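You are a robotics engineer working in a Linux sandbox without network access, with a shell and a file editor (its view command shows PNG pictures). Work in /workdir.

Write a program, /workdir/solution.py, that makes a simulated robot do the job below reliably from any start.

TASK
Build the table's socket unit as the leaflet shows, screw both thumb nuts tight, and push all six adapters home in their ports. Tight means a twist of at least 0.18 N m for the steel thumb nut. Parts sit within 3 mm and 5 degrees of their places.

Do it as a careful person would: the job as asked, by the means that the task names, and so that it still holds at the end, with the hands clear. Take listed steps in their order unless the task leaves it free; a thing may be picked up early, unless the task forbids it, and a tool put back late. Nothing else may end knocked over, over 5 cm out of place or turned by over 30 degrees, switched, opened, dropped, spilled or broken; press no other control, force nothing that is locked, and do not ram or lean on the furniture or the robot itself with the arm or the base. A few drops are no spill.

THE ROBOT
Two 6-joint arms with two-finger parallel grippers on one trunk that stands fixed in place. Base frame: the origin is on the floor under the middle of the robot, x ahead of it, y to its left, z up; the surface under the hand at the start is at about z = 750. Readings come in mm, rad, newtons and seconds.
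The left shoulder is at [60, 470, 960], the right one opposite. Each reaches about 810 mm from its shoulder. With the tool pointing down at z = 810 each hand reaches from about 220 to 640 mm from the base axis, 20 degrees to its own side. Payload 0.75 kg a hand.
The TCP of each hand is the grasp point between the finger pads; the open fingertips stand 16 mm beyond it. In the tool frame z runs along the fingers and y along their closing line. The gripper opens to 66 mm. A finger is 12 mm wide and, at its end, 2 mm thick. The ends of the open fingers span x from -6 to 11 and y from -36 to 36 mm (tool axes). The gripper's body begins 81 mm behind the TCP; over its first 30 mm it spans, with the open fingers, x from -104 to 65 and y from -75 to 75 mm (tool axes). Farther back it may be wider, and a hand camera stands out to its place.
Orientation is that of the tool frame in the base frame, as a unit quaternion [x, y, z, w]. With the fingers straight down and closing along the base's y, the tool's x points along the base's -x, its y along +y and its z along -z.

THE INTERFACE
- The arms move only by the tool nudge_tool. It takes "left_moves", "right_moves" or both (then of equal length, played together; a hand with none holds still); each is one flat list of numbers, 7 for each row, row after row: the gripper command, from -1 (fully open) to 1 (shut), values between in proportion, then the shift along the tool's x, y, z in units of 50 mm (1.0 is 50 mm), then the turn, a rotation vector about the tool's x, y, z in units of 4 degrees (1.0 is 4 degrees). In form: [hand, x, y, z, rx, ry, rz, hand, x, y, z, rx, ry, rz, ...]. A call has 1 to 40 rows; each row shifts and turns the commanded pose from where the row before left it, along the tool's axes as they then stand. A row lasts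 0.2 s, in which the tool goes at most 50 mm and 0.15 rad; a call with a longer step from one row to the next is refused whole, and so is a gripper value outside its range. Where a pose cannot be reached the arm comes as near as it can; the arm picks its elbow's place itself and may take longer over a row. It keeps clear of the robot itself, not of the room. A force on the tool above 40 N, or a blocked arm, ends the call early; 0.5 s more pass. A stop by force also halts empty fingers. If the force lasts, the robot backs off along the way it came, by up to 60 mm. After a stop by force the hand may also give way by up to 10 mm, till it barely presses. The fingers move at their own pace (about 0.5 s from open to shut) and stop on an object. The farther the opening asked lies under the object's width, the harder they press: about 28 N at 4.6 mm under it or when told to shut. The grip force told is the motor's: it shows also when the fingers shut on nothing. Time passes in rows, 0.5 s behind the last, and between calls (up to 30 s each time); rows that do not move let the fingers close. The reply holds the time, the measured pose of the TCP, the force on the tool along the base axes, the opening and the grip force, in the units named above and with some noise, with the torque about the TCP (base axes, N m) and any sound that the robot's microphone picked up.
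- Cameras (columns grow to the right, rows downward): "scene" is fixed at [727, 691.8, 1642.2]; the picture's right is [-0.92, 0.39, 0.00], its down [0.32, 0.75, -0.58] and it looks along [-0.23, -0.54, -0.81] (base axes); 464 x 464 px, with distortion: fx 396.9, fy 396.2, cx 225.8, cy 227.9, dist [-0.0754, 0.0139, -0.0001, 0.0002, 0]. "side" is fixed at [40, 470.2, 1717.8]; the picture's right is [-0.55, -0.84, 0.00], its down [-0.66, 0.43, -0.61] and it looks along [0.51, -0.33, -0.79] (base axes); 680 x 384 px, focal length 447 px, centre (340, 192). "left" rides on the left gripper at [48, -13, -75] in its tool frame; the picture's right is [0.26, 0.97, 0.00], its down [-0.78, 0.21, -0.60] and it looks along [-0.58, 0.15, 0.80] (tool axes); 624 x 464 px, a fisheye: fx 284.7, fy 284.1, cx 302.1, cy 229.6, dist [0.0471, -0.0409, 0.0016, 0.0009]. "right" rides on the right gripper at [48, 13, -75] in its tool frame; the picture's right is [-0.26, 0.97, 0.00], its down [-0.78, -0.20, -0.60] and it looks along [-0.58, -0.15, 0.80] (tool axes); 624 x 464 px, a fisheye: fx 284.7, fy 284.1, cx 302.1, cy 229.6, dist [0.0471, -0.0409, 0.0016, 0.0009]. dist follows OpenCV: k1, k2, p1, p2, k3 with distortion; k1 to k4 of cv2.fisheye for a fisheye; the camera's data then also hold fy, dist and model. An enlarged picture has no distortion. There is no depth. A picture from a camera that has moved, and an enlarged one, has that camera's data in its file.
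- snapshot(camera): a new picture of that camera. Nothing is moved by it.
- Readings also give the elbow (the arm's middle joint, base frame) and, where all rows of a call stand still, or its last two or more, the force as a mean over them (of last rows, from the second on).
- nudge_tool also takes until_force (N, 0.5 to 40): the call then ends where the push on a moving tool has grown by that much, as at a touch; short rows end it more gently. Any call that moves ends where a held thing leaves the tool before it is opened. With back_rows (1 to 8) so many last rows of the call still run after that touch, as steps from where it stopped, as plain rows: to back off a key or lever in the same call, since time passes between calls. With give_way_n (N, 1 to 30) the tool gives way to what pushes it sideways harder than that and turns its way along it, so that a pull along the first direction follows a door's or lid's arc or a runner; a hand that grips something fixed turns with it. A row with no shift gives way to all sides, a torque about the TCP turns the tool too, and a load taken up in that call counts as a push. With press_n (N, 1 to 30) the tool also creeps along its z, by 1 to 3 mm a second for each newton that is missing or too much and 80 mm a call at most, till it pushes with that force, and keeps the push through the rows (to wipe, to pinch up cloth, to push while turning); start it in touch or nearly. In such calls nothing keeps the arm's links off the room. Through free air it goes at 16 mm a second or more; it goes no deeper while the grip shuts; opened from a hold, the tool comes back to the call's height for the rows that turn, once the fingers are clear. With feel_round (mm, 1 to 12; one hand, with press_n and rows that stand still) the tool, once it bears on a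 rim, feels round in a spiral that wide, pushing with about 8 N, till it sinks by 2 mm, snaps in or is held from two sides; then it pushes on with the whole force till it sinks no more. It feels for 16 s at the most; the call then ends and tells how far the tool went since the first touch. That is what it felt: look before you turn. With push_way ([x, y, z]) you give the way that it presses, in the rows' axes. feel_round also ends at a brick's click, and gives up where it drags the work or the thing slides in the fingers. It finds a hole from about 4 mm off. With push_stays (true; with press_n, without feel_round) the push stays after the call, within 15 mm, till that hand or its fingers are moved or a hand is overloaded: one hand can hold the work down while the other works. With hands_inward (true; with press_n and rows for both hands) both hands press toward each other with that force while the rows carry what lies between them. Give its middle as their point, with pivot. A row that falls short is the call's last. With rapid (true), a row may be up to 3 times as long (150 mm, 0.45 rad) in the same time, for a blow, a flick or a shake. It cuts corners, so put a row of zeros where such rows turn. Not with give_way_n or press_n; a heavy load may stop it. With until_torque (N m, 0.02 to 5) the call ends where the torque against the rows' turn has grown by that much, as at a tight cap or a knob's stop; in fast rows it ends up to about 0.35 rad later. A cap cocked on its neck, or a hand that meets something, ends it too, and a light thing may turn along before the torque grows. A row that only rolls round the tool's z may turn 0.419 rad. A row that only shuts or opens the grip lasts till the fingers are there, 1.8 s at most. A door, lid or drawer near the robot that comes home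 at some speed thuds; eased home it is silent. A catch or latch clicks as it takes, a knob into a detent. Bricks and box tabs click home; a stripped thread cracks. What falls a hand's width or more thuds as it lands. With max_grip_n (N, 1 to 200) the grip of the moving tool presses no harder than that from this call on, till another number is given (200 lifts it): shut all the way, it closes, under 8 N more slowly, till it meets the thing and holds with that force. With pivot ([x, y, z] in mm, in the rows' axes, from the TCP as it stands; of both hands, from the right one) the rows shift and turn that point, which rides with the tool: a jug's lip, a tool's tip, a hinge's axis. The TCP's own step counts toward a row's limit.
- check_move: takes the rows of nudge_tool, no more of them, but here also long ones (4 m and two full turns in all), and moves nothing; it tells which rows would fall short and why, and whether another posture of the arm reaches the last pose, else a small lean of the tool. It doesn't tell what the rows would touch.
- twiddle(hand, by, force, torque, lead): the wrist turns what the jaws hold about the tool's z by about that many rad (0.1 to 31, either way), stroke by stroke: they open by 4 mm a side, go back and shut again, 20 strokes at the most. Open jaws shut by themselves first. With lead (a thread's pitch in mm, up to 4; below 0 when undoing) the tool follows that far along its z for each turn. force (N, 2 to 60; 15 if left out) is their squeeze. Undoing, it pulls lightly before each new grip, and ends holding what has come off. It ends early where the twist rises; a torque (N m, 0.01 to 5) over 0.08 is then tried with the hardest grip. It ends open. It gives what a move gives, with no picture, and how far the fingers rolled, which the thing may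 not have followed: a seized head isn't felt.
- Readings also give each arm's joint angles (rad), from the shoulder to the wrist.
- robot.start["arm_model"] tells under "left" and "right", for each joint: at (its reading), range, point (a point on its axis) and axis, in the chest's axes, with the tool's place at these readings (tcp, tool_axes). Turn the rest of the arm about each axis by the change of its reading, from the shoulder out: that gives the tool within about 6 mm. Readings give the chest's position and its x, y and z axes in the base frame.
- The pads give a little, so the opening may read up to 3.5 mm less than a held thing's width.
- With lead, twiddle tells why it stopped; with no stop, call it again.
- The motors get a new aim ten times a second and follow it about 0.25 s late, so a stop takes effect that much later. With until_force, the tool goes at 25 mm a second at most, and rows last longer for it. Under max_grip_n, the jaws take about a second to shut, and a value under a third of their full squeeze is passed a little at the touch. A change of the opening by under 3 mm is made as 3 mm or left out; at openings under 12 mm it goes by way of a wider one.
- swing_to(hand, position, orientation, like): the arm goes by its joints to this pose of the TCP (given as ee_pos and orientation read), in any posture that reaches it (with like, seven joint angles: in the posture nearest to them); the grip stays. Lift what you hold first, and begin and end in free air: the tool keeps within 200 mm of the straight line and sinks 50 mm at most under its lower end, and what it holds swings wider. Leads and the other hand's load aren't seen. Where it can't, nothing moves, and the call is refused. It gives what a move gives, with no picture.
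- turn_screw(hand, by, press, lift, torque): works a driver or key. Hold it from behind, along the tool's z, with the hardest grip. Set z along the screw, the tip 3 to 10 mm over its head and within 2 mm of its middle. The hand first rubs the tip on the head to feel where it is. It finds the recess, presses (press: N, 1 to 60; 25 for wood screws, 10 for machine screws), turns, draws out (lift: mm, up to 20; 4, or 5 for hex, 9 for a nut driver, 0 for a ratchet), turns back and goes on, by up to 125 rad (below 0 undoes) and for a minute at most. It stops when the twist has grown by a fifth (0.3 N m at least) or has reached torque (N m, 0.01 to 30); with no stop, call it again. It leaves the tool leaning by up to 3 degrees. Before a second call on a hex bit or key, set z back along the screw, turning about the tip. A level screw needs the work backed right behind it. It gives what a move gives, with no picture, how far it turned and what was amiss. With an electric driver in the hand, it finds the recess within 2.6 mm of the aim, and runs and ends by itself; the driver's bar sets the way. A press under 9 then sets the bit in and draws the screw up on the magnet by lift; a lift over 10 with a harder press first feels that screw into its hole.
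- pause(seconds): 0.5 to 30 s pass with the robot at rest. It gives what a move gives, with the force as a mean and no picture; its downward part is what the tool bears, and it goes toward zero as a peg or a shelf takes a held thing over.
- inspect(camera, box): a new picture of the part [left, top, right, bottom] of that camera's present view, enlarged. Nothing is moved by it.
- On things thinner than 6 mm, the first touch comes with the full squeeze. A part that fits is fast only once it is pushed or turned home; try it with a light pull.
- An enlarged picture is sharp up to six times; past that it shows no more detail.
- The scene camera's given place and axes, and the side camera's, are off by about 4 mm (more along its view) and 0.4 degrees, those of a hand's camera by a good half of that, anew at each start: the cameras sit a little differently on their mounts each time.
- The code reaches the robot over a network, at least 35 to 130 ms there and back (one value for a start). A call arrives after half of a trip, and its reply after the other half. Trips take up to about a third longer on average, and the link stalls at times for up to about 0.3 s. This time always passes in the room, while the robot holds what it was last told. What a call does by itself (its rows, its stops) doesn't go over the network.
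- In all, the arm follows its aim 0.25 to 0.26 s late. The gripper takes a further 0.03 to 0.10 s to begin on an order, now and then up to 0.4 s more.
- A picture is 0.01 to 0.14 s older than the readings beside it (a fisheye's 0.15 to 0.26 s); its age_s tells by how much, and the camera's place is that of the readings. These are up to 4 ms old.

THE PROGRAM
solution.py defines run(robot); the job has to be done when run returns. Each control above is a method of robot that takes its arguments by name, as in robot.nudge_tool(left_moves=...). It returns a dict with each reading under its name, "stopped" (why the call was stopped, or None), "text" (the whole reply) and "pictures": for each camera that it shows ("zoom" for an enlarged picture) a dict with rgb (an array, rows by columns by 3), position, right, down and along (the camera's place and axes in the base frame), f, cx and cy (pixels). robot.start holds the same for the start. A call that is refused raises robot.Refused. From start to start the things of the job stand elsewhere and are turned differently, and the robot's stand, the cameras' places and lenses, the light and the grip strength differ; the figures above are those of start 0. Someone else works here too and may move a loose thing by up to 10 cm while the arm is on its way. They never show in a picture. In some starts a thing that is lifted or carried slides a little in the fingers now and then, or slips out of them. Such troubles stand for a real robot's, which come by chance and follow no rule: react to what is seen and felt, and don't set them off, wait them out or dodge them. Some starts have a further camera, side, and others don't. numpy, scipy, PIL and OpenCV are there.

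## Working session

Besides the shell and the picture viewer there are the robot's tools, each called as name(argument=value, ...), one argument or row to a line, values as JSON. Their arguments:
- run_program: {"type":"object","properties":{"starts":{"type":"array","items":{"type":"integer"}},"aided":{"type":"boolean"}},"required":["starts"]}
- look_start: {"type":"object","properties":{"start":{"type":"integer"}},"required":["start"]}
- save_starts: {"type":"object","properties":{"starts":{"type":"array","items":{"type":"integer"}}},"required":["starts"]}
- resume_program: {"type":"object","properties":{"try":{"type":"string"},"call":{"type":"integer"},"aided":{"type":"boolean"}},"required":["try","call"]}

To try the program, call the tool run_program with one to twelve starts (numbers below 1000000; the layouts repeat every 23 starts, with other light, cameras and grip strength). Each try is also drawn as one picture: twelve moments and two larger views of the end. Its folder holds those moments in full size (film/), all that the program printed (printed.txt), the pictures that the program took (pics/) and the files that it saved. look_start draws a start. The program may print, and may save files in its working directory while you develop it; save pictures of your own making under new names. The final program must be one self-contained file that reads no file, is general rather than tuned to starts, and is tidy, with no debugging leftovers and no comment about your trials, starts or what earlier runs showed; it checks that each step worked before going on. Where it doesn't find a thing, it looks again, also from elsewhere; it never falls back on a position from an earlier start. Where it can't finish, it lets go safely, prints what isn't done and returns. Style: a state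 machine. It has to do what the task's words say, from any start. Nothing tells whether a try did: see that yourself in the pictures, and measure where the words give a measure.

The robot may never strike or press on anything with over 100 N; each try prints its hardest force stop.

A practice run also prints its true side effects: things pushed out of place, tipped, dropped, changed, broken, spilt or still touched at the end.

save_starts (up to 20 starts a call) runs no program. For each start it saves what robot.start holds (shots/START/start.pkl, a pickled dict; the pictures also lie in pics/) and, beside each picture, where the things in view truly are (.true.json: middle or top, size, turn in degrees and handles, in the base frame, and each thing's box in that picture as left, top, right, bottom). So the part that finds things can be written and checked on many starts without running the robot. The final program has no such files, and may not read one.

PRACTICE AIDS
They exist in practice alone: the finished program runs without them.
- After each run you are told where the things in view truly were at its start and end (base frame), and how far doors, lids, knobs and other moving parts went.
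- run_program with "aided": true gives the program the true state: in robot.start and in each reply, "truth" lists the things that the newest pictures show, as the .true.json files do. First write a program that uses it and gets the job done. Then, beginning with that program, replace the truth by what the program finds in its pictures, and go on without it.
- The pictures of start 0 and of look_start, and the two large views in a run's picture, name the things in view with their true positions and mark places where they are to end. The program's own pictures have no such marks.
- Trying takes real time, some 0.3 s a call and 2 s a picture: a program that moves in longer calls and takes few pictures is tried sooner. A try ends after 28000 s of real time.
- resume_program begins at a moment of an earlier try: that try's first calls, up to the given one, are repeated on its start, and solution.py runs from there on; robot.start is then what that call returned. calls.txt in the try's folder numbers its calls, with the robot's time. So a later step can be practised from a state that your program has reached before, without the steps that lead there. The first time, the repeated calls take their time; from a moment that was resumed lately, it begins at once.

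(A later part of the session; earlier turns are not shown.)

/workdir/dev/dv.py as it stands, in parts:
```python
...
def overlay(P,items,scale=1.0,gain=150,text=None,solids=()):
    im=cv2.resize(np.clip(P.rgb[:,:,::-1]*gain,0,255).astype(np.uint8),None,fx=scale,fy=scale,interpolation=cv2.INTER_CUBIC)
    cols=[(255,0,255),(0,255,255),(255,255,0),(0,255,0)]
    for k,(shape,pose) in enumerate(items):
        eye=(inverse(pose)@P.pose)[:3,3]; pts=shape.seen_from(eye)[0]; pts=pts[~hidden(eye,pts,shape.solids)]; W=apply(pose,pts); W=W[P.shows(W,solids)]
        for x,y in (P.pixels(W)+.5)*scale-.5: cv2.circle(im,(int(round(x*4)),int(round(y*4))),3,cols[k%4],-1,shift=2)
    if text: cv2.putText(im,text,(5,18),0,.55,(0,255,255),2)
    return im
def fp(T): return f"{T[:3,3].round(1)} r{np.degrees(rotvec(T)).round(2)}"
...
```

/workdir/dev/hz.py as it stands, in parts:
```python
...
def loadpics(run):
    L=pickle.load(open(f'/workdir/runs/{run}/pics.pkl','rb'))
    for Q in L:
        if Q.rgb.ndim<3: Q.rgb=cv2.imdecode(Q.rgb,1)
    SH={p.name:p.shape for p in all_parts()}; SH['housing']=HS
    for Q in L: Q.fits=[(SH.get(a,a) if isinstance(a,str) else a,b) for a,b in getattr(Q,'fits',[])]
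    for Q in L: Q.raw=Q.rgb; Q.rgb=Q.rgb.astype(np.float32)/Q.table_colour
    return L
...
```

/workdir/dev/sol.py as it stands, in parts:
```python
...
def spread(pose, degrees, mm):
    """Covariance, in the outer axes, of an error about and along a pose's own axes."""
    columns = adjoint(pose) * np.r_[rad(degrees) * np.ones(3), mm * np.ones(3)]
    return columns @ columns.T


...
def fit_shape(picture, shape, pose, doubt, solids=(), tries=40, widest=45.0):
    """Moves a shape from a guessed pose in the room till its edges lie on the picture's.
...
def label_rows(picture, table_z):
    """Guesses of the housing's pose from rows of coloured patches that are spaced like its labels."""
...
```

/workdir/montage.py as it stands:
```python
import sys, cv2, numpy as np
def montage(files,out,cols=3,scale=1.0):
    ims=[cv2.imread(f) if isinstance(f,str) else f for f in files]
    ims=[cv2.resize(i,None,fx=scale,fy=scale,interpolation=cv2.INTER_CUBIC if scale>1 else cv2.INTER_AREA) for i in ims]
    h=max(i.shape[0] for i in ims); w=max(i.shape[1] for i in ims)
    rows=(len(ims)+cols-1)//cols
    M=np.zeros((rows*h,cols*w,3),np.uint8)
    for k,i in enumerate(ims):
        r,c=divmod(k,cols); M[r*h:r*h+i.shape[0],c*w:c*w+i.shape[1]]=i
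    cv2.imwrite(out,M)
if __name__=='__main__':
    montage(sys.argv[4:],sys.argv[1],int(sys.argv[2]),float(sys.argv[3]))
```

```bash
cd /workdir; cat dev/u6.py dev/u7.py dev/lg.py dev/sp.py dev/sq.py dev/world.py; cat solution.py; python3 dev/u6.py 025 | cut -c1-260
```

```text
"fits at true places during the survey"
import re,sys,glob
for f in sorted(glob.glob(f'/workdir/runs/{sys.argv[1]}*/log.txt')):
    L=open(f).read().split('\n'); best={}; out=[]
    for l in L:
        m=re.search(r'#(\d+) (\w+ \w+) sup ([\d.]+) n (\d+)',l)
        if m: best[m[2]]=max(best.get(m[2],(0,)),(float(m[3]),int(m[4]),int(m[1])))
        m=re.search(r"identify (\w+) (\[.*?\]) -> \[(.*)\]",l)
        if m:
            b=max(best.items(),key=lambda e:e[1],default=None); best={}
            if m[3] or b[1][0]>0.6: out.append(f"{'+' if m[3] else '-'}{b[0].replace(' module','M').replace(' plug','P').replace(' nut','N')} {b[1][0]:.2f}/{b[1][1]}#{b[1][2]}")
    print(f.split('/')[-2],*out,sep='; ')
"recognition offline on kept zooms"
from tr import *
from mock import Mock
import re
from dv import overlay
from montage import montage
bad=[]
for run in sys.argv[2:]:
    lay=int(run.split('start')[1])%23; b=Hands(Mock(lay)); fill(b,lay); L=loadpics(run); truth={p:p.pose for p in b.parts}; T=truth_list(lay); out=[]; t0=time.time()
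    for t in b.trays: t.pose=None
    for l in open(f'/workdir/runs/{run}/log.txt'):
        m=re.search(r'#(\d+) ',l)
        if m: k=int(m[1])
        m=re.search(r"identify (\w+) \[\s*(\S+)\s+(\S+?)\s*\]",l)
        if not m or not re.search(sys.argv[1],m[1]): continue
        P=L[k]; spot=np.array([float(m[2]),float(m[3]),751]); parts=[p for p in b.parts if p.tone==m[1]]
        for p in b.parts: p.pose=None
        d=min(norm(toward(spot,P.pose[:3,3],apply(truth[p],p.middle)[2])-apply(truth[p],p.middle)) for p in b.parts if p.tone==m[1] or (m[1] in('red','white') and p.colour in('red','white')))
        near=d<0.6*parts[0].radius+10
        p,f=b.recognise(P,spot,parts)
        if p is None:
            if near: out.append(f'MISS {m[1]}#{k}'); bad.append(overlay(P,[],text=f'{run} {k} miss {m[1]}'))
            continue
        lo,hi=p.corners.min(0),p.corners.max(0); c=apply(f.pose,(lo+hi)/2); t=min(T,key=lambda t:norm(c-t['centre'])); e=c-t['centre']; tilt=np.degrees(np.arccos(f.pose[2,2].clip(-1,1)))
        wrong=norm(e)>13 or abs(tilt-t['tilt'])>5 or (p.kind=='module')!=('module' in t['name'])
        out.append(f"{'BAD ' if wrong else ''}{p.colour[:3]}{p.kind[0].upper()} {f.support:.2f} {norm(e[:2]):.0f},{e[2]:.0f}"+(f" t{tilt:.0f}/{t['tilt']}#{k}" if wrong or t['tilt']%90 else ''))
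        if wrong: bad.append(overlay(P,[(p.shape,f.pose)],text=f'{run} {k}'))
    print(run,'%.0fs'%(time.time()-t0),*out,sep='; ',flush=True)
pickle.dump(bad,open(f'/tmp/bad_{sys.argv[2]}.pkl','wb'))
"lg.py RUN [t0 [t1]] [-pattern to drop] [+pattern to keep only]"
import sys,re,glob
a=sys.argv[2:]; nums=[float(x) for x in a if re.fullmatch(r'[\d.]+',x)]+[0,1e9][len([x for x in a if re.fullmatch(r'[\d.]+',x)]):]
drop=[x[1:] for x in a if x[0]=='-']; only=[x[1:] for x in a if x[0]=='+']
for f in sorted(glob.glob(f'/workdir/runs/{sys.argv[1]}*/log.txt')):
    print('==',f.split('/')[-2]); t=0
    for l in open(f):
        m=re.match(r'\s*(\d+\.\d) ',l); t=float(m.group(1)) if m else t
        if not nums[0]<=t<=nums[1] or re.search(r'! \w+ stops so far[^|]*$',l) or any(re.search(d,l) for d in drop): continue
        if only and not any(re.search(o,l) for o in only): continue
        l=re.sub(r'stops so far[^|]*\|','',l); l=re.sub(r'TRUE [a-z ]+','T',l); l=re.sub(r'(\d)\.0\b',r'\1',l); l=re.sub(r'(\d)\.(?=[ \]])',r'\1',l); l=re.sub(r'(\.\d)\d+',r'\1',l) if 'sup' not in l else re.sub(r'(?<!sup \d)(\.\d)\d+',r'\1',l)
        l=re.sub(r'nudge_tool the \w+ tool went since the first touch:','went',l); l=re.sub(r'stopped in row \d+ \(\w+ hand\):','stop:',l); l=re.sub(r'-0(?=[ \]])','0',l)
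        print(re.sub(r'\s+',' ',l).replace('[ ','[').replace(' ]',']').replace(', ',' ').strip()[:150])
"sp.py RUN cols scale idx... : montage of kept pictures"
from hz import *
from dv import overlay
from montage import montage
L=loadpics(sys.argv[1]); ims=[]
idx=[i for a in sys.argv[4:] for i in (range(int(a.split('-')[0]),int(a.split('-')[1])+1) if '-' in a else [int(a)])] or range(len(L))
for i in idx:
    if i>=len(L): break
    im=overlay(L[i],getattr(L[i],'fits',[])); cv2.putText(im,f'{i} {L[i].tag}',(5,24),0,0.8,(0,255,255),2); ims.append(im)
montage(ims,'/workdir/v/m.png',int(sys.argv[2]),float(sys.argv[3]))
"sq.py cols scale RUN:idx,idx ... montage across runs"
from hz import *
from dv import overlay
from montage import montage
ims=[]
for a in sys.argv[3:]:
    run,idx=a.split(':'); L=loadpics(run)
    for i in map(int,idx.split(',')):
        im=overlay(L[i],getattr(L[i],'fits',[])); cv2.putText(im,f'{run[-7:]} {i} {L[i].tag}',(5,24),0,0.8,(0,255,255),2); ims.append(im)
montage(ims,'/workdir/v/m.png',int(sys.argv[1]),float(sys.argv[2]))
"true layouts as Parts, for planning tests and aided experiments"
from hz import *
import json
def truth_list(i):
    seen={}
    for f in glob.glob(f'/workdir/shots/{i}/pics/*.true.json'):
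        for t in json.load(open(f))['things']: seen[(t['name'],tuple(t['centre']))]=t
    return list(seen.values())
NAMES={'switch module':'black module','data module':'blue module','video module':'green module','network module':'yellow module','audio module':'orange module','memory stick':'blue plug','video receiver':'green plug','network adapter':'yellow plug','audio receiver':'orange plug','socket hood':'grey hood'}
def true_pose(t,p):
    c=np.array(t['centre']); R=turn(Z,rad(t['yaw']))@turn(X,rad(t['tilt']))
    lo=p.corners.min(0); hi=p.corners.max(0)
    if p.name=='black module': hi=hi+[0,0,3]
    return shift(*c)@R@shift(*-(lo+hi)/2)
def true_parts(things):
    parts={p.name:p for p in all_parts()}
    mains=sorted([t for t in things if t['name']=='mains module'],key=lambda t:t['centre'][0]+(0 if t['foot_top_z'][0]>753 else 1000)); ch=[t for t in things if t['name']=='charger']; nuts=sorted([t for t in things if 'nut' in t['name']],key=lambda t:-t['centre'][2])
    for t in things:
        if t['name'] in NAMES: p=parts[NAMES[t['name']]]; p.pose=true_pose(t,p)
    for ts,ns in((mains,('white module','red module')),(ch,('white plug','red plug')),(nuts,('right nut','left nut'))):
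        for t,n in zip(ts,ns): parts[n].pose=true_pose(t,parts[n])
    return parts
def true_housing(parts):
    w=parts['white module'].pose[:3,3]; h=parts['grey hood'].pose[:3,3]
    y0=min((-100,-50,0,50,100),key=lambda y:abs(y+5-h[1])); return shift(515 if h[0]<640 else 565,y0,750)@turn(Z,-np.pi/2)
def fill(b,i,things=None):
    P=true_parts(things or truth_list(i))
    for p in b.parts: p.pose=P[p.name].pose
    if b.housing is None: b.calibration.restart(true_housing(P))
    b.fixtures=[(b.housing@p,l,h) for p,l,h in LEAFLET_BOXES]; b.surveyed=True
    for t in b.trays: t.place_under(b.parts)
def layout_of(robot):
    t=[x for x in robot.start['truth'] if x['name']=='switch module' or x['name']=='video module' or x['name']=='socket hood']
    return min(range(23),key=lambda i:sum(min(norm(np.subtract(x['centre'],y['centre'])) for y in truth_list(i) if y['name']==x['name']) for x in t))
if __name__=='__main__':
    for i in range(23):
        T=truth_list(i); P=true_parts(T); H=true_housing(P)
        print(i,len(T),H[:2,3],'hood',P['grey hood'].pose[:2,3],'white',P['white module'].pose[:2,3],round(np.degrees(heading(P['white module'].pose[:3,0]))),'blueA',P['blue plug'].pose[:2,3] if P['blue plug'].pose is not None else None,[(t['centre'],t['yaw'],t['tilt']) for t in T if t['name']=='charger' and abs(t['centre'][2]-761)>0])
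import sys; sys.path.insert(0,'/workdir/dev')
from tr import *
@logged
def run(robot):
    spy=Spy(robot); job=Job(spy); drive(job,spy,lambda j:j.state=='choose'); report(job.hands,layout_of(spy))
025_start69; +blueP 0.90/71#11; +greenM 0.98/148#12; +yellowP 0.91/68#13; +orangeP 0.86/62#14; +greenP 0.79/104#15; -grey hood 0.65/592#17; +blackM 0.96/158#18; -whiteM 0.86/62#19; -whiteP 0.74/123#20; +rightN 0.69/98#21; +leftN 0.74/98#22; +redP 0.93/223#24; 
025_start70; +redM 0.82/114#11; +blueM 0.84/149#12; +greenM 0.97/142#13; +yellowM 0.92/147#14; +orangeM 0.89/133#15; -grey hood 0.64/638#18; -blackM 0.99/75#19; +blackM 0.95/160#20; +whiteM 0.99/141#21; -rightN 0.65/70#22; -grey hood 0.68/596#25; -rightN 0.85/
025_start71; +redP 0.95/224#11; +redM 0.88/176#12; +blueM 0.83/159#13; +greenM 0.85/148#14; +yellowM 0.88/140#15; +orangeM 0.86/108#16; -grey hood 0.73/615#17; -grey hood 0.83/467#18; -blackM 0.98/93#19; +blackM 0.97/164#20; -whiteM 0.62/143#22; +greenP 0.77/1
025_start72; +redM 0.97/166#11; +blueM 0.74/153#12; +greenM 0.91/121#13; +yellowM 0.89/144#14; +orangeM 0.92/137#15; -grey hood 0.64/346#18; -blackM 0.96/103#19; +blackM 0.96/159#20; +whiteM 0.96/219#21; -whiteP 0.84/37#22; +rightN 0.95/94#23; +redP 0.94/229#2
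025_start73; +redM 0.70/126#15; +blueM 0.89/112#16; +greenM 0.89/55#17; +orangeM 0.96/125#18; -grey hood 0.89/273#19; -grey hood 0.66/702#20; -blackM 0.99/71#21; -blackM 0.75/60#22; -whiteP 0.61/230#23; +rightN 0.68/52#26; -leftN 0.73/23#27; +redP 0.92/175#29;
025_start74; +redM 0.90/199#11; +blueM 0.90/146#12; -greenM 0.98/145#13; +yellowM 0.90/143#14; +orangeM 0.92/131#15; -grey hood 0.96/172#19; -grey hood 0.70/314#20; -blackM 0.94/95#21; -blackM 0.97/90#22; +whiteM 0.96/198#23; +greenM 0.85/149#25; +redP 0.95/12
025_start75; +redM 0.91/178#12; +blueM 0.87/153#13; +greenM 0.96/149#14; +yellowM 0.88/138#15; +orangeM 0.77/137#16; -blackM 0.93/111#20; +blackM 0.95/168#21; +whiteM 0.97/219#22; +whiteP 0.95/225#23; +redP 0.86/200#25; +grey hood 0.92/703#26; +blueP 0.83/73#2
025_start76; +redP 0.68/98#11; +blueP 0.95/79#12; +greenM 0.97/146#13; +orangeP 0.86/60#14; +greenP 0.69/91#16; -grey hood 0.72/296#17; +grey hood 0.95/515#18; -blackM 0.74/90#19; +whiteP 0.97/207#21; +rightN 0.83/94#23; +leftN 0.73/99#24; +yellowP 0.81/103#27
025_start77; +redM 0.98/166#11; +blueM 0.84/153#12; +greenM 0.89/132#13; +yellowM 0.93/144#14; +orangeM 0.90/140#15; -grey hood 0.62/553#18; -blackM 0.90/78#19; +blackM 0.96/163#20; +whiteM 0.98/218#21; +rightN 0.89/79#22; +blueP 0.92/95#25; +orangeP 0.97/56#2
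025_start78; +redM 0.83/197#11; +blueM 0.82/149#12; +greenM 0.79/133#13; +yellowM 0.90/145#14; +orangeM 0.94/133#15; -grey hood 0.70/372#19; +grey hood 0.90/461#20; -blackM 0.96/96#21; -blackM 0.69/69#22; +whiteM 0.96/196#23; -blackM 0.64/93#25; -blackM 0.68/1
025_start79; +redM 0.92/153#11; +yellowM 0.97/142#12; +orangeM 0.92/33#14; -grey hood 0.88/207#16; -blackM 0.84/106#17; +blackM 0.92/160#18; +whiteM 0.97/168#20; +rightN 0.82/95#22; +blueM 0.82/168#26; +greenM 0.92/159#27; +orangeM 0.71/143#28; -grey hood 0.63
025_start80; +redM 0.95/164#11; +blueM 0.80/153#12; +greenM 0.89/143#13; +orangeM 0.85/98#14; -grey hood 0.61/442#16; -grey hood 0.78/516#17; -blackM 0.94/96#18; +blackM 0.92/168#19; +whiteM 0.97/166#20; +redP 0.94/227#22; +blueP 0.91/95#23; +orangeP 0.88/80#2
```

```bash
cd /workdir; for s in 70 71 73 74 76 79 80; do python3 dev/u6.py 025_start$s; grep '^R\|stop' runs/025_start$s/log.txt | grep -v '!' | cut -c1-400; done
```

```text
025_start70; +redM 0.82/114#11; +blueM 0.84/149#12; +greenM 0.97/142#13; +yellowM 0.92/147#14; +orangeM 0.89/133#15; -grey hood 0.64/638#18; -blackM 0.99/75#19; +blackM 0.95/160#20; +whiteM 0.99/141#21; -rightN 0.65/70#22; -grey hood 0.68/596#25; -rightN 0.85/20#26; +rightN 0.67/66#27; +redP 0.93/227#30; +blueP 0.96/80#31; +greenP 0.84/103#32; +yellowP 0.90/101#33; -grey hood 0.88/322#34; -grey hood 0.61/686#35; +whiteP 0.95/235#36; +leftN 0.94/66#37; +orangeP 0.88/46#39; +grey hood 0.87/666#40
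 109.2 [63] stop choose
R shift [ 2.9  2.4 -1.2] odd: right nut=mains module [-14. -91. -11.] t90/0; left nut=steel thumb nut [ 2. -2. -6.] t0/0;
025_start71; +redP 0.95/224#11; +redM 0.88/176#12; +blueM 0.83/159#13; +greenM 0.85/148#14; +yellowM 0.88/140#15; +orangeM 0.86/108#16; -grey hood 0.73/615#17; -grey hood 0.83/467#18; -blackM 0.98/93#19; +blackM 0.97/164#20; -whiteM 0.62/143#22; +greenP 0.77/103#24; +yellowP 0.88/124#25; +orangeP 0.86/94#26; +grey hood 0.97/702#27; +blueP 0.93/52#31; +whiteP 0.94/231#32; +rightN 0.77/96#33; +leftN 0.75/90#34; -whiteM 0.62/149#38; +whiteM 0.98/163#41
 120.5 [66] stop choose
R shift [-0.3 -2.1 -0.3] odd: green plug=video receiver [  5. -22. -15.] t180/0;
025_start73; +redM 0.70/126#15; +blueM 0.89/112#16; +greenM 0.89/55#17; +orangeM 0.96/125#18; -grey hood 0.89/273#19; -grey hood 0.66/702#20; -blackM 0.99/71#21; -blackM 0.75/60#22; -whiteP 0.61/230#23; +rightN 0.68/52#26; -leftN 0.73/23#27; +redP 0.92/175#29; +blueP 0.94/101#30; -greenP 0.71/78#31; +grey hood 0.90/566#32; +blackM 0.93/91#33; +leftN 0.74/98#35; +yellowM 0.86/124#37; -greenP 0.67/79#38; +whiteM 0.98/174#40; -whiteP 0.62/170#41; +greenP 0.76/53#43; +yellowP 0.90/58#44; +orangeP 0.87/62#45; +whiteP 0.93/236#46
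 112.6 [73] stop choose
R shift [-0.4 -9.1  0.2] odd: black module=switch module [12.  4.  5.] t1/0; white module=mains module [11. 16.  6.] t1/0; red module=mains module [ 0. 24.  4.] t1/0; blue module=data module [-1. 22. -0.] t1/0; green module=video module [-8. 20. -6.] t90/0; yellow module=network module [14. 16.  0.] t2/0; orange module=audio module [-3. 23.  4.] t1/0; grey hood=socket hood [ 8. -4. 10.] t0/0; righ
025_start74; +redM 0.90/199#11; +blueM 0.90/146#12; -greenM 0.98/145#13; +yellowM 0.90/143#14; +orangeM 0.92/131#15; -grey hood 0.96/172#19; -grey hood 0.70/314#20; -blackM 0.94/95#21; -blackM 0.97/90#22; +whiteM 0.96/198#23; +greenM 0.85/149#25; +redP 0.95/129#26; +blueP 0.88/77#27; +greenP 0.84/68#28; +yellowP 0.90/126#29; +orangeP 0.82/96#30; -grey hood 0.74/591#31; +grey hood 0.97/640#32; +blackM 0.96/174#33; -whiteP 0.69/209#34; +rightN 0.90/95#36; -whiteP 0.63/155#42; +leftN 0.74/96#43; -whiteP 0.62/222#45; -whiteP 0.77/145#51; -whiteP 0.64/132#55; -whiteP 0.62/89#58; -whiteP 0.64/97#59; -whiteP 0.69/93#62; -whiteP 0.65/133#68
 177.2 [105] stop choose
R MISSING white plug
R shift [ 5.6 -3.9 -0.7] odd: left nut=steel thumb nut [-2.  4. -5.] t0/0;
025_start76; +redP 0.68/98#11; +blueP 0.95/79#12; +greenM 0.97/146#13; +orangeP 0.86/60#14; +greenP 0.69/91#16; -grey hood 0.72/296#17; +grey hood 0.95/515#18; -blackM 0.74/90#19; +whiteP 0.97/207#21; +rightN 0.83/94#23; +leftN 0.73/99#24; +yellowP 0.81/103#27; -blackM 0.62/110#31; +redM 0.90/145#35; +blueM 0.76/139#36; +yellowM 0.90/112#37; +orangeM 0.76/131#38; +blackM 0.97/85#39; +whiteM 0.93/165#40
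  96.7 [60] stop choose
R shift [ 4.4 -1.8  0.2] odd: right nut=steel thumb nut [-4.  2.  6.] t0/0; red plug=mains module [  7. -26.   0.] t55/0;
025_start79; +redM 0.92/153#11; +yellowM 0.97/142#12; +orangeM 0.92/33#14; -grey hood 0.88/207#16; -blackM 0.84/106#17; +blackM 0.92/160#18; +whiteM 0.97/168#20; +rightN 0.82/95#22; +blueM 0.82/168#26; +greenM 0.92/159#27; +orangeM 0.71/143#28; -grey hood 0.63/624#29; -grey hood 0.66/213#30; +redP 0.94/134#35; +blueP 0.87/76#36; +greenP 0.71/83#37; +yellowP 0.91/115#38; +grey hood 0.97/535#39; +whiteP 0.94/223#40; +leftN 0.71/101#46
 101.7 [68] stop choose
R shift [ 4.3 -1.5 -0.1] odd: green module=video module [  3.   4. -12.] t4/0; orange plug=audio module [-13.  14. -19.] t90/0;
025_start80; +redM 0.95/164#11; +blueM 0.80/153#12; +greenM 0.89/143#13; +orangeM 0.85/98#14; -grey hood 0.61/442#16; -grey hood 0.78/516#17; -blackM 0.94/96#18; +blackM 0.92/168#19; +whiteM 0.97/166#20; +redP 0.94/227#22; +blueP 0.91/95#23; +orangeP 0.88/80#24; +grey hood 0.91/703#25; -whiteP 0.70/143#26; +yellowP 0.93/121#31; +greenP 0.88/105#32; +whiteP 0.95/233#33; +rightN 0.89/81#34; +leftN 0.77/89#35; -yellowM 0.88/96#38; -yellowM 0.84/144#40
 166.6 [88] stop choose
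R MISSING yellow module
R shift [ 3.5 -0.3  0.2] odd: left nut=steel thumb nut [-4.  2. -8.] t0/0;
```

```bash
cd /workdir/dev; python3 sq.py 4 0.6 025_start70:27 025_start71:24 025_start76:11 025_start79:14,27,28 025_start80:38,40 025_start74:13,34,51 025_start73:17; python3 lg.py 025_start73 0 75 | head -40; grep -n "green plug\|orange" ../runs/025_start79/log.txt | head -30
```

```text
== 025_start73
0 [0] CALIBRATE
11.5 #1 housing [0.8 1.2 -0.4] r[0.1 -0.1 0.2]
23.5 #2 housing [0.1 -0.6 -0.5] r[-0.2 -0.0 0.0]
33.8 #3 housing None
35.4 #4 housing None
37.1 #5 housing None
38.8 #6 housing None
40.5 #7 housing None
42.1 #8 housing None
54.1 #10 housing [0 -0.1 0.3] r[-0.0 0.0 0.0]
57.8 #11 housing [-0.4 0.3 0.2] r[-0.0 0.1 -0.0]
64.8 #12 housing [-0.4 -0.2 0.1] r[0.0 0.0 0.0]
68.6 #13 housing [0 0.1 -0.3] r[0.0 -0.0 0.0]
68.6 [34] SURVEY
17:  64.5     #13 orange plug sup 0.30 n 96 moved [  8.66 -12.49  -0.07] [ 0.1  0.1 12.2] TRUE mains module [430.0, 356.0, 776.0] y-99.0 t0
18:  64.5     #13 orange module sup 0.37 n 127 moved [-10.53   6.4   -3.84] [-0.   0.2 -0.3] TRUE mains module [430.0, 356.0, 776.0] y-99.0 t0
19:  64.5     #13 orange plug sup 0.38 n 99 moved [-11.14 -43.83   2.36] [-69.2  69.3  69.1] TRUE mains module [430.0, 356.0, 776.0] y-99.0 t0
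20:  64.5     #13 orange module sup 0.38 n 146 moved [ -5.52 -19.88  20.51] [90.  -0.   0.1] TRUE mains module [430.0, 356.0, 776.0] y-99.0 t0
21:  64.5   identify orange [416.97 482.2 ] -> []
22:  64.5     #14 orange plug sup 0.58 n 52 moved [3.2  0.16 0.13] [  0.4   0.4 170.5] TRUE audio module [602.0, 289.0, 776.0] y-99.0 t0
23:  64.5     #14 orange module sup 0.92 n 33 moved [17.27  3.56 -1.36] [-0.   0.1 81.3] TRUE audio module [602.0, 289.0, 776.0] y-99.0 t0
24:  64.5     #14 orange plug sup 0.73 n 63 moved [6.25 6.33 0.75] [-0.1 -0.1 -8.5] TRUE audio module [602.0, 289.0, 776.0] y-99.0 t0
25:  64.5     #14 orange module sup 0.88 n 43 moved [ 17.15 -18.36  19.27] [73.4 62.7 62.7] TRUE audio module [602.0, 289.0, 776.0] y-99.0 t0
26:  64.5   identify orange [589.1  289.44] -> ['orange plug']
59:  64.5   view left [ 575.  195. 1073.] missing ['blue module', 'green module', 'orange module', 'grey hood', 'left nut', 'white plug', 'red plug', 'blue plug', 'green plug', 'yellow plug']
63:  75.6     #27 green plug sup 0.56 n 84 moved [ 0.47 -6.82 -0.49] [ -0.6  -0.8 115.2] TRUE video module [659.0, 403.0, 771.0] y-154.0 t0
66:  75.6     #28 orange module sup 0.71 n 143 moved [-11.95   2.27   5.39] [ 0.1 -0.5 81.2] TRUE audio module [602.0, 289.0, 776.0] y-99.0 t0
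67:  75.6   identify orange [616.87 280.72] -> ['orange module']
85:  75.6   view left [ 633.  334. 1078.] missing ['grey hood', 'left nut', 'white plug', 'red plug', 'blue plug', 'green plug', 'yellow plug']
92:  90.8     #37 green plug sup 0.71 n 83 moved [-2.5  -4.12 -0.03] [-0.1 -0.2 87.6] TRUE video receiver [549.0, -351.0, 795.0] y-92.0 t0
93:  90.8     #37 green plug sup 0.56 n 85 moved [ -4.89 -38.69  45.43] [70.3 67.4 67.4] TRUE video receiver [549.0, -351.0, 795.0] y-92.0 t0
94:  90.8   identify green [ 561.83 -326.36] -> ['green plug']
118:R shift [ 4.3 -1.5 -0.1] odd: green module=video module [  3.   4. -12.] t4/0; orange plug=audio module [-13.  14. -19.] t90/0;
```

View /workdir/v/m.png

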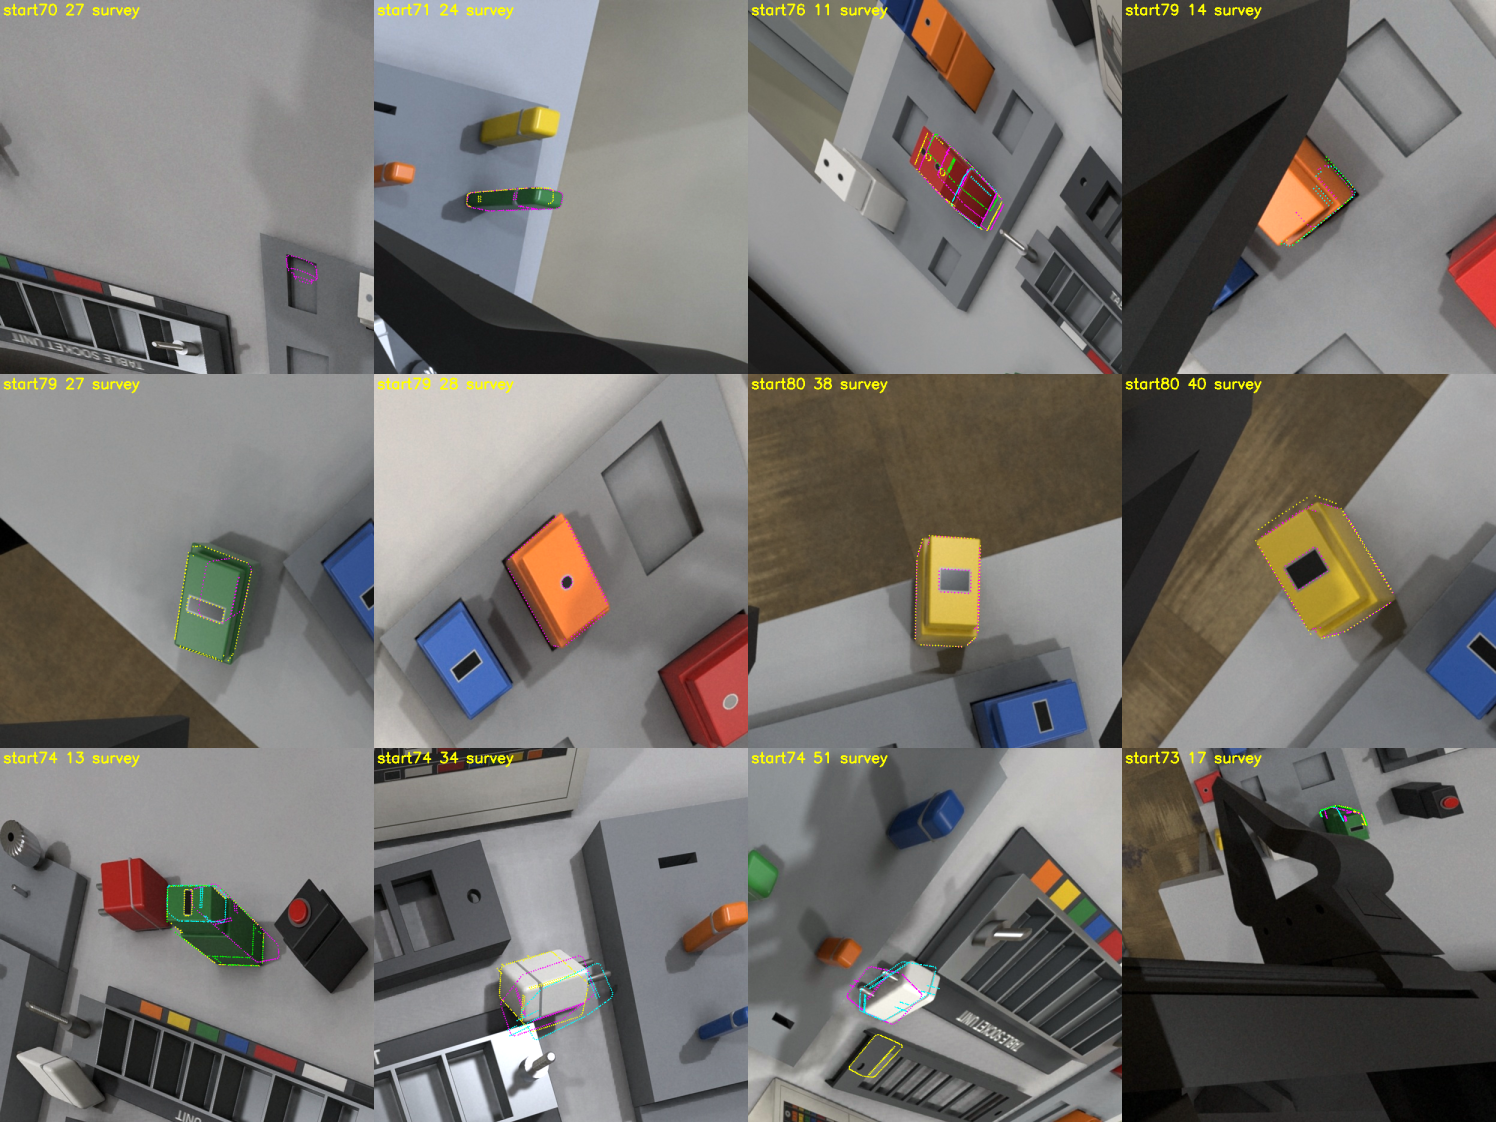

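```bash
cd /workdir/dev; python3 sp.py 025_start73 4 0.6 0-4 8 9 10; python3 lg.py 025_start73 0 60 | head -20; python3 - <<'E'
import pickle
L=pickle.load(open('/workdir/runs/025_start73/log.pkl','rb'))
for n,name,kw,r in L[:26]:
    print(n,name,r.get('time_s'),r.get('stopped'),r.get('left_joint angles'), kw.get('box'))
E
```

```text
== 025_start73
0 [0] CALIBRATE
11.5 #1 housing [0.8 1.2 -0.4] r[0.1 -0.1 0.2]
23.5 #2 housing [0.1 -0.6 -0.5] r[-0.2 -0.0 0.0]
33.8 #3 housing None
35.4 #4 housing None
37.1 #5 housing None
38.8 #6 housing None
40.5 #7 housing None
42.1 #8 housing None
54.1 #10 housing [0 -0.1 0.3] r[-0.0 0.0 0.0]
57.8 #11 housing [-0.4 0.3 0.2] r[-0.0 0.1 -0.0]
1 swing_to 1.2 None [0.958, 0.531, 0.0, 1.131, 0.002, 1.499, 0.951] None
2 nudge_tool 2.9 None [0.958, 0.531, 0.0, 1.131, 0.002, 1.499, 0.951] None
3 swing_to 3.7 None [0.958, 0.531, 0.0, 1.131, 0.002, 1.499, 0.951] None
4 nudge_tool 5.5 None [0.972, 0.663, 0.0, 0.846, -0.168, 1.435, 0.716] None
5 snapshot None None None None
6 nudge_tool 11.5 None [0.635, 0.817, 0.0, 1.049, 0.616, 0.574, 2.731] None
7 inspect None None None [134, 33, 465, 364]
8 nudge_tool 20.3 None [0.918, 0.871, 0.0, 0.86, -0.396, 0.806, -1.234] None
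9 nudge_tool 23.5 None [1.0, 0.942, 0.0, 0.794, -0.703, 0.833, -2.412] None
10 inspect None None None [155, 0, 533, 378]
11 nudge_tool 32.2 None [0.661, 0.89, 0.0, 0.899, 0.668, 0.822, 1.365] None
12 nudge_tool 33.8 None [0.634, 0.899, 0.0, 0.909, 0.796, 0.803, 1.681] None
13 inspect None None None [120, 0, 469, 348]
14 nudge_tool 35.4 None [0.71, 0.993, 0.0, 0.634, 0.454, 0.962, 1.984] None
15 inspect None None None [118, 0, 484, 365]
16 nudge_tool 37.1 None [0.632, 0.916, 0.0, 0.878, 0.775, 0.826, 1.693] None
17 inspect None None None [121, 0, 472, 351]
18 nudge_tool 38.8 None [0.712, 1.0, 0.0, 0.618, 0.457, 0.967, 1.984] None
19 inspect None None None [118, 0, 483, 365]
20 nudge_tool 40.5 None [0.632, 0.902, 0.0, 0.897, 0.78, 0.817, 1.689] None
21 inspect None None None [122, 0, 470, 347]
22 nudge_tool 42.1 None [0.71, 0.997, 0.0, 0.62, 0.454, 0.972, 1.983] None
23 inspect None None None [120, 0, 483, 363]
24 nudge_tool 45.6 None [0.197, -0.302, 0.0, 1.744, 0.028, 1.517, 0.286] None
25 nudge_tool 48.6 None [0.195, -0.304, 0.0, 1.747, 0.028, 1.517, 0.286] None
26 snapshot None None None None
```

View /workdir/v/m.png

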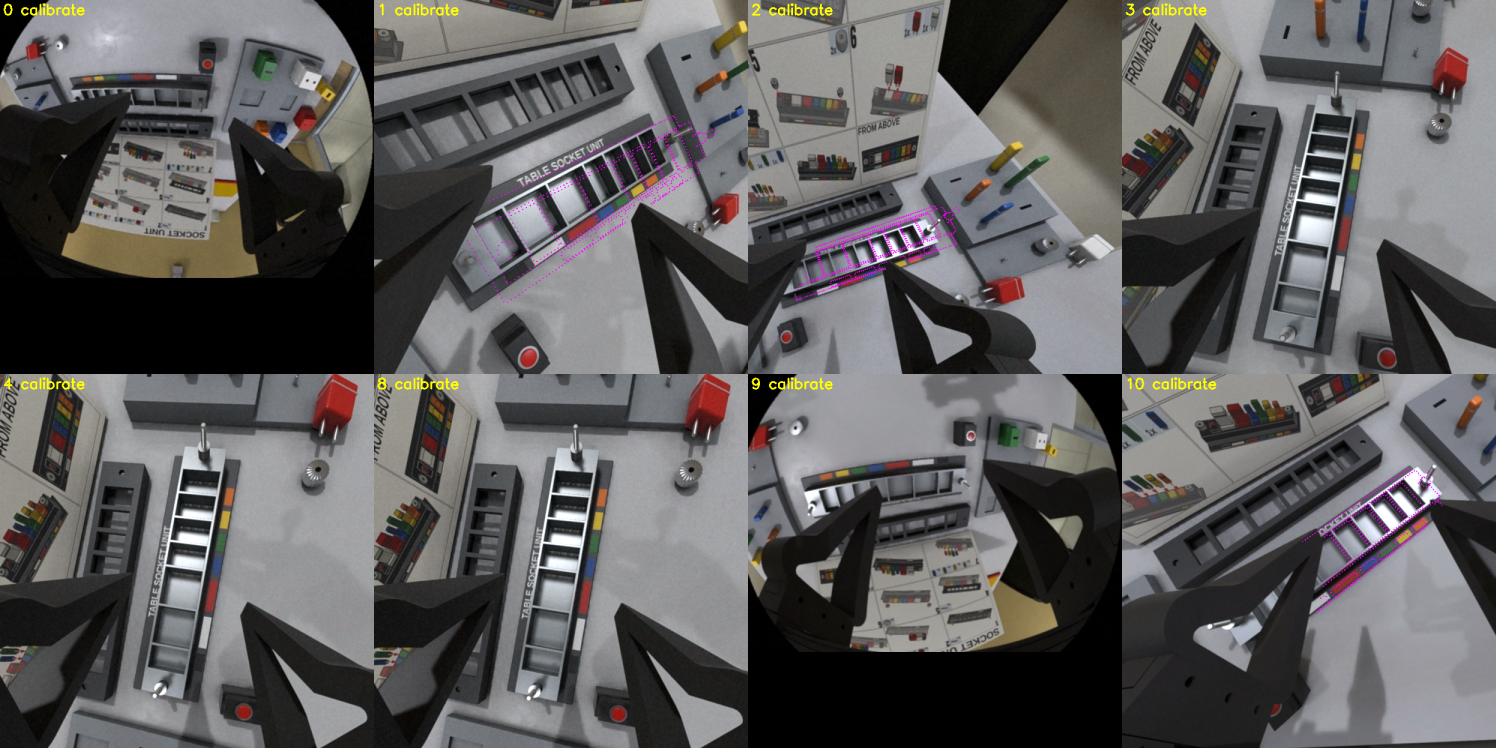

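```bash
cd /workdir/dev; cat dv.py | head -40; cat > v1.py <<'E'
from tr import *
from dv import overlay
from montage import montage
L=loadpics('025_start73'); job=pickle.load(open(sorted(glob.glob('/workdir/runs/025_start73/ck/*'))[-1],'rb')); H=job.hands.housing
ims=[]
for k in (0,1,2,3,4):
    P=L[k]; fs=[]
    for g in label_rows(P,750):
        f=fit_shape(P,HS,g,spread(g,(5,5,4),(8,8,25))); fs.append(f); print(k,'label',round(f.support,2),f.count,fp(f.pose))
    if P.fits and P.fits[0][1] is not None: print('   logged',fp(P.fits[0][1]))
    if hasattr(P,'housing_doubt'):
        f=fit_shape(P,HS,H,P.housing_doubt); print(k,'pred',round(f.support,2),f.count,fp(f.pose))
    b=max(fs,key=lambda f:f.support,default=None)
    ims.append(overlay(P,[(HS,b.pose)] if b else []))
print(fp(H))
for a in job.hands.arms: print(np.degrees(a.offsets),a.mount_error)
montage(ims,'/workdir/v/m.png',3,0.7)
E
python3 v1.py
```

```text
import sys,pickle,time,json,glob; sys.path.insert(0,'/workdir'); sys.path.insert(0,'/workdir/dev')
from sol import *
from montage import montage
np.set_printoptions(suppress=True,linewidth=170,precision=2)
def told(r,h): return frame(Rotation.from_quat(r[h+'_orientation']).as_matrix(),r[h+'_ee_pos'])
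def jq(r,h): return np.delete(np.array(r[h+'_joint angles']),2)
def handpic(c,p,r,tc=None):
    P=Picture(p,tc)
    if c in('left','right'):
        M=inverse(P.told_pose)@told(r,c); P.blockers=[planes_in(M,s) for s in finger_solids(r[c+'_width'])]
    return P
def overlay(P,items,scale=1.0,gain=150,text=None,solids=()):
    im=cv2.resize(np.clip(P.rgb[:,:,::-1]*gain,0,255).astype(np.uint8),None,fx=scale,fy=scale,interpolation=cv2.INTER_CUBIC)
    cols=[(255,0,255),(0,255,255),(255,255,0),(0,255,0)]
    for k,(shape,pose) in enumerate(items):
        eye=(inverse(pose)@P.pose)[:3,3]; pts=shape.seen_from(eye)[0]; pts=pts[~hidden(eye,pts,shape.solids)]; W=apply(pose,pts); W=W[P.shows(W,solids)]
        for x,y in (P.pixels(W)+.5)*scale-.5: cv2.circle(im,(int(round(x*4)),int(round(y*4))),3,cols[k%4],-1,shift=2)
    if text: cv2.putText(im,text,(5,18),0,.55,(0,255,255),2)
    return im
def fp(T): return f"{T[:3,3].round(1)} r{np.degrees(rotvec(T)).round(2)}"
def rectify(P,F,xr,yr,step=1.0,grid=50,gain=150):
    "view of the plane z=0 of frame F; image right = F x, up = F y"
    xs,ys=np.meshgrid(np.arange(xr[0],xr[1],step),np.arange(yr[1],yr[0],-step))
    im=np.clip(P.colours(P.pixels(apply(F,np.stack([xs,ys,0*xs],-1))))[:,:,::-1]*gain,0,255).astype(np.uint8).copy()
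    if grid:
        for x in range(int(np.ceil(xr[0]/grid))*grid,int(xr[1]),grid):
            cv2.putText(im,str(x),(int((x-xr[0])/step)+2,12),0,.4,(0,255,255),1); im[::4,int((x-xr[0])/step)]=(0,255,255)
        for y in range(int(np.ceil(yr[0]/grid))*grid,int(yr[1]),grid):
            r=min(len(im)-1,int((yr[1]-y)/step)); cv2.putText(im,str(y),(2,r-2),0,.4,(0,255,255),1); im[r,::4]=(0,255,255)
    return im
0 label 0.91 548 [ 555.4 -102.7  740.5] r[ -3.7    3.39 -91.47]
0 label 0.91 549 [ 555.2 -102.5  740.8] r[ -3.65   3.51 -91.39]
0 label 0.61 397 [551.5 266.  808. ] r[ -1.84 -20.72 167.11]
1 label 0.98 685 [582.7 -90.2 739.7] r[  3.06  -1.45 -90.51]
   logged [ 567.2 -118.   749.6] r[  0.02  -0.21 -92.41]
1 pred 0.75 701 [ 582.6 -118.6  741.2] r[  3.19  -1.64 -90.54]
2 label 0.95 606 [563.  -83.7 743.2] r[ -0.23   3.67 -91.17]
2 label 0.95 606 [563.  -83.7 743.1] r[ -0.23   3.67 -91.17]
2 label 0.46 657 [800.3 -85.2 732.8] r[ -8.83   5.12 -45.44]
   logged [ 569.6 -113.5  749.5] r[ -0.2    0.13 -91.15]
2 pred 0.74 662 [ 562.5 -114.3  742. ] r[ -0.79   1.81 -91.73]
3 label 0.98 760 [581. -91. 756.] r[  0.68  -0.72 -90.84]
3 pred 0.44 751 [ 568.7 -114.2  749.2] r[  0.15   0.25 -91.64]
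4 label 0.97 777 [579.2 -91.  755.5] r[  0.51  -0.3  -91.33]
4 pred 0.5 765 [ 568.7 -115.3  749.6] r[  0.41  -0.39 -91.35]
[ 567.2 -114.6  750. ] r[  0.    -0.   -91.57]
[ 0.27 -0.22  0.14 -1.57 -0.73  0.19] [-0.01 -0.    0.   -7.88  0.94 -4.34]
[-1.52  0.29 -0.5  -0.48  2.71  0.05] [-0.   -0.    0.   -0.9   1.7  -0.89]
```

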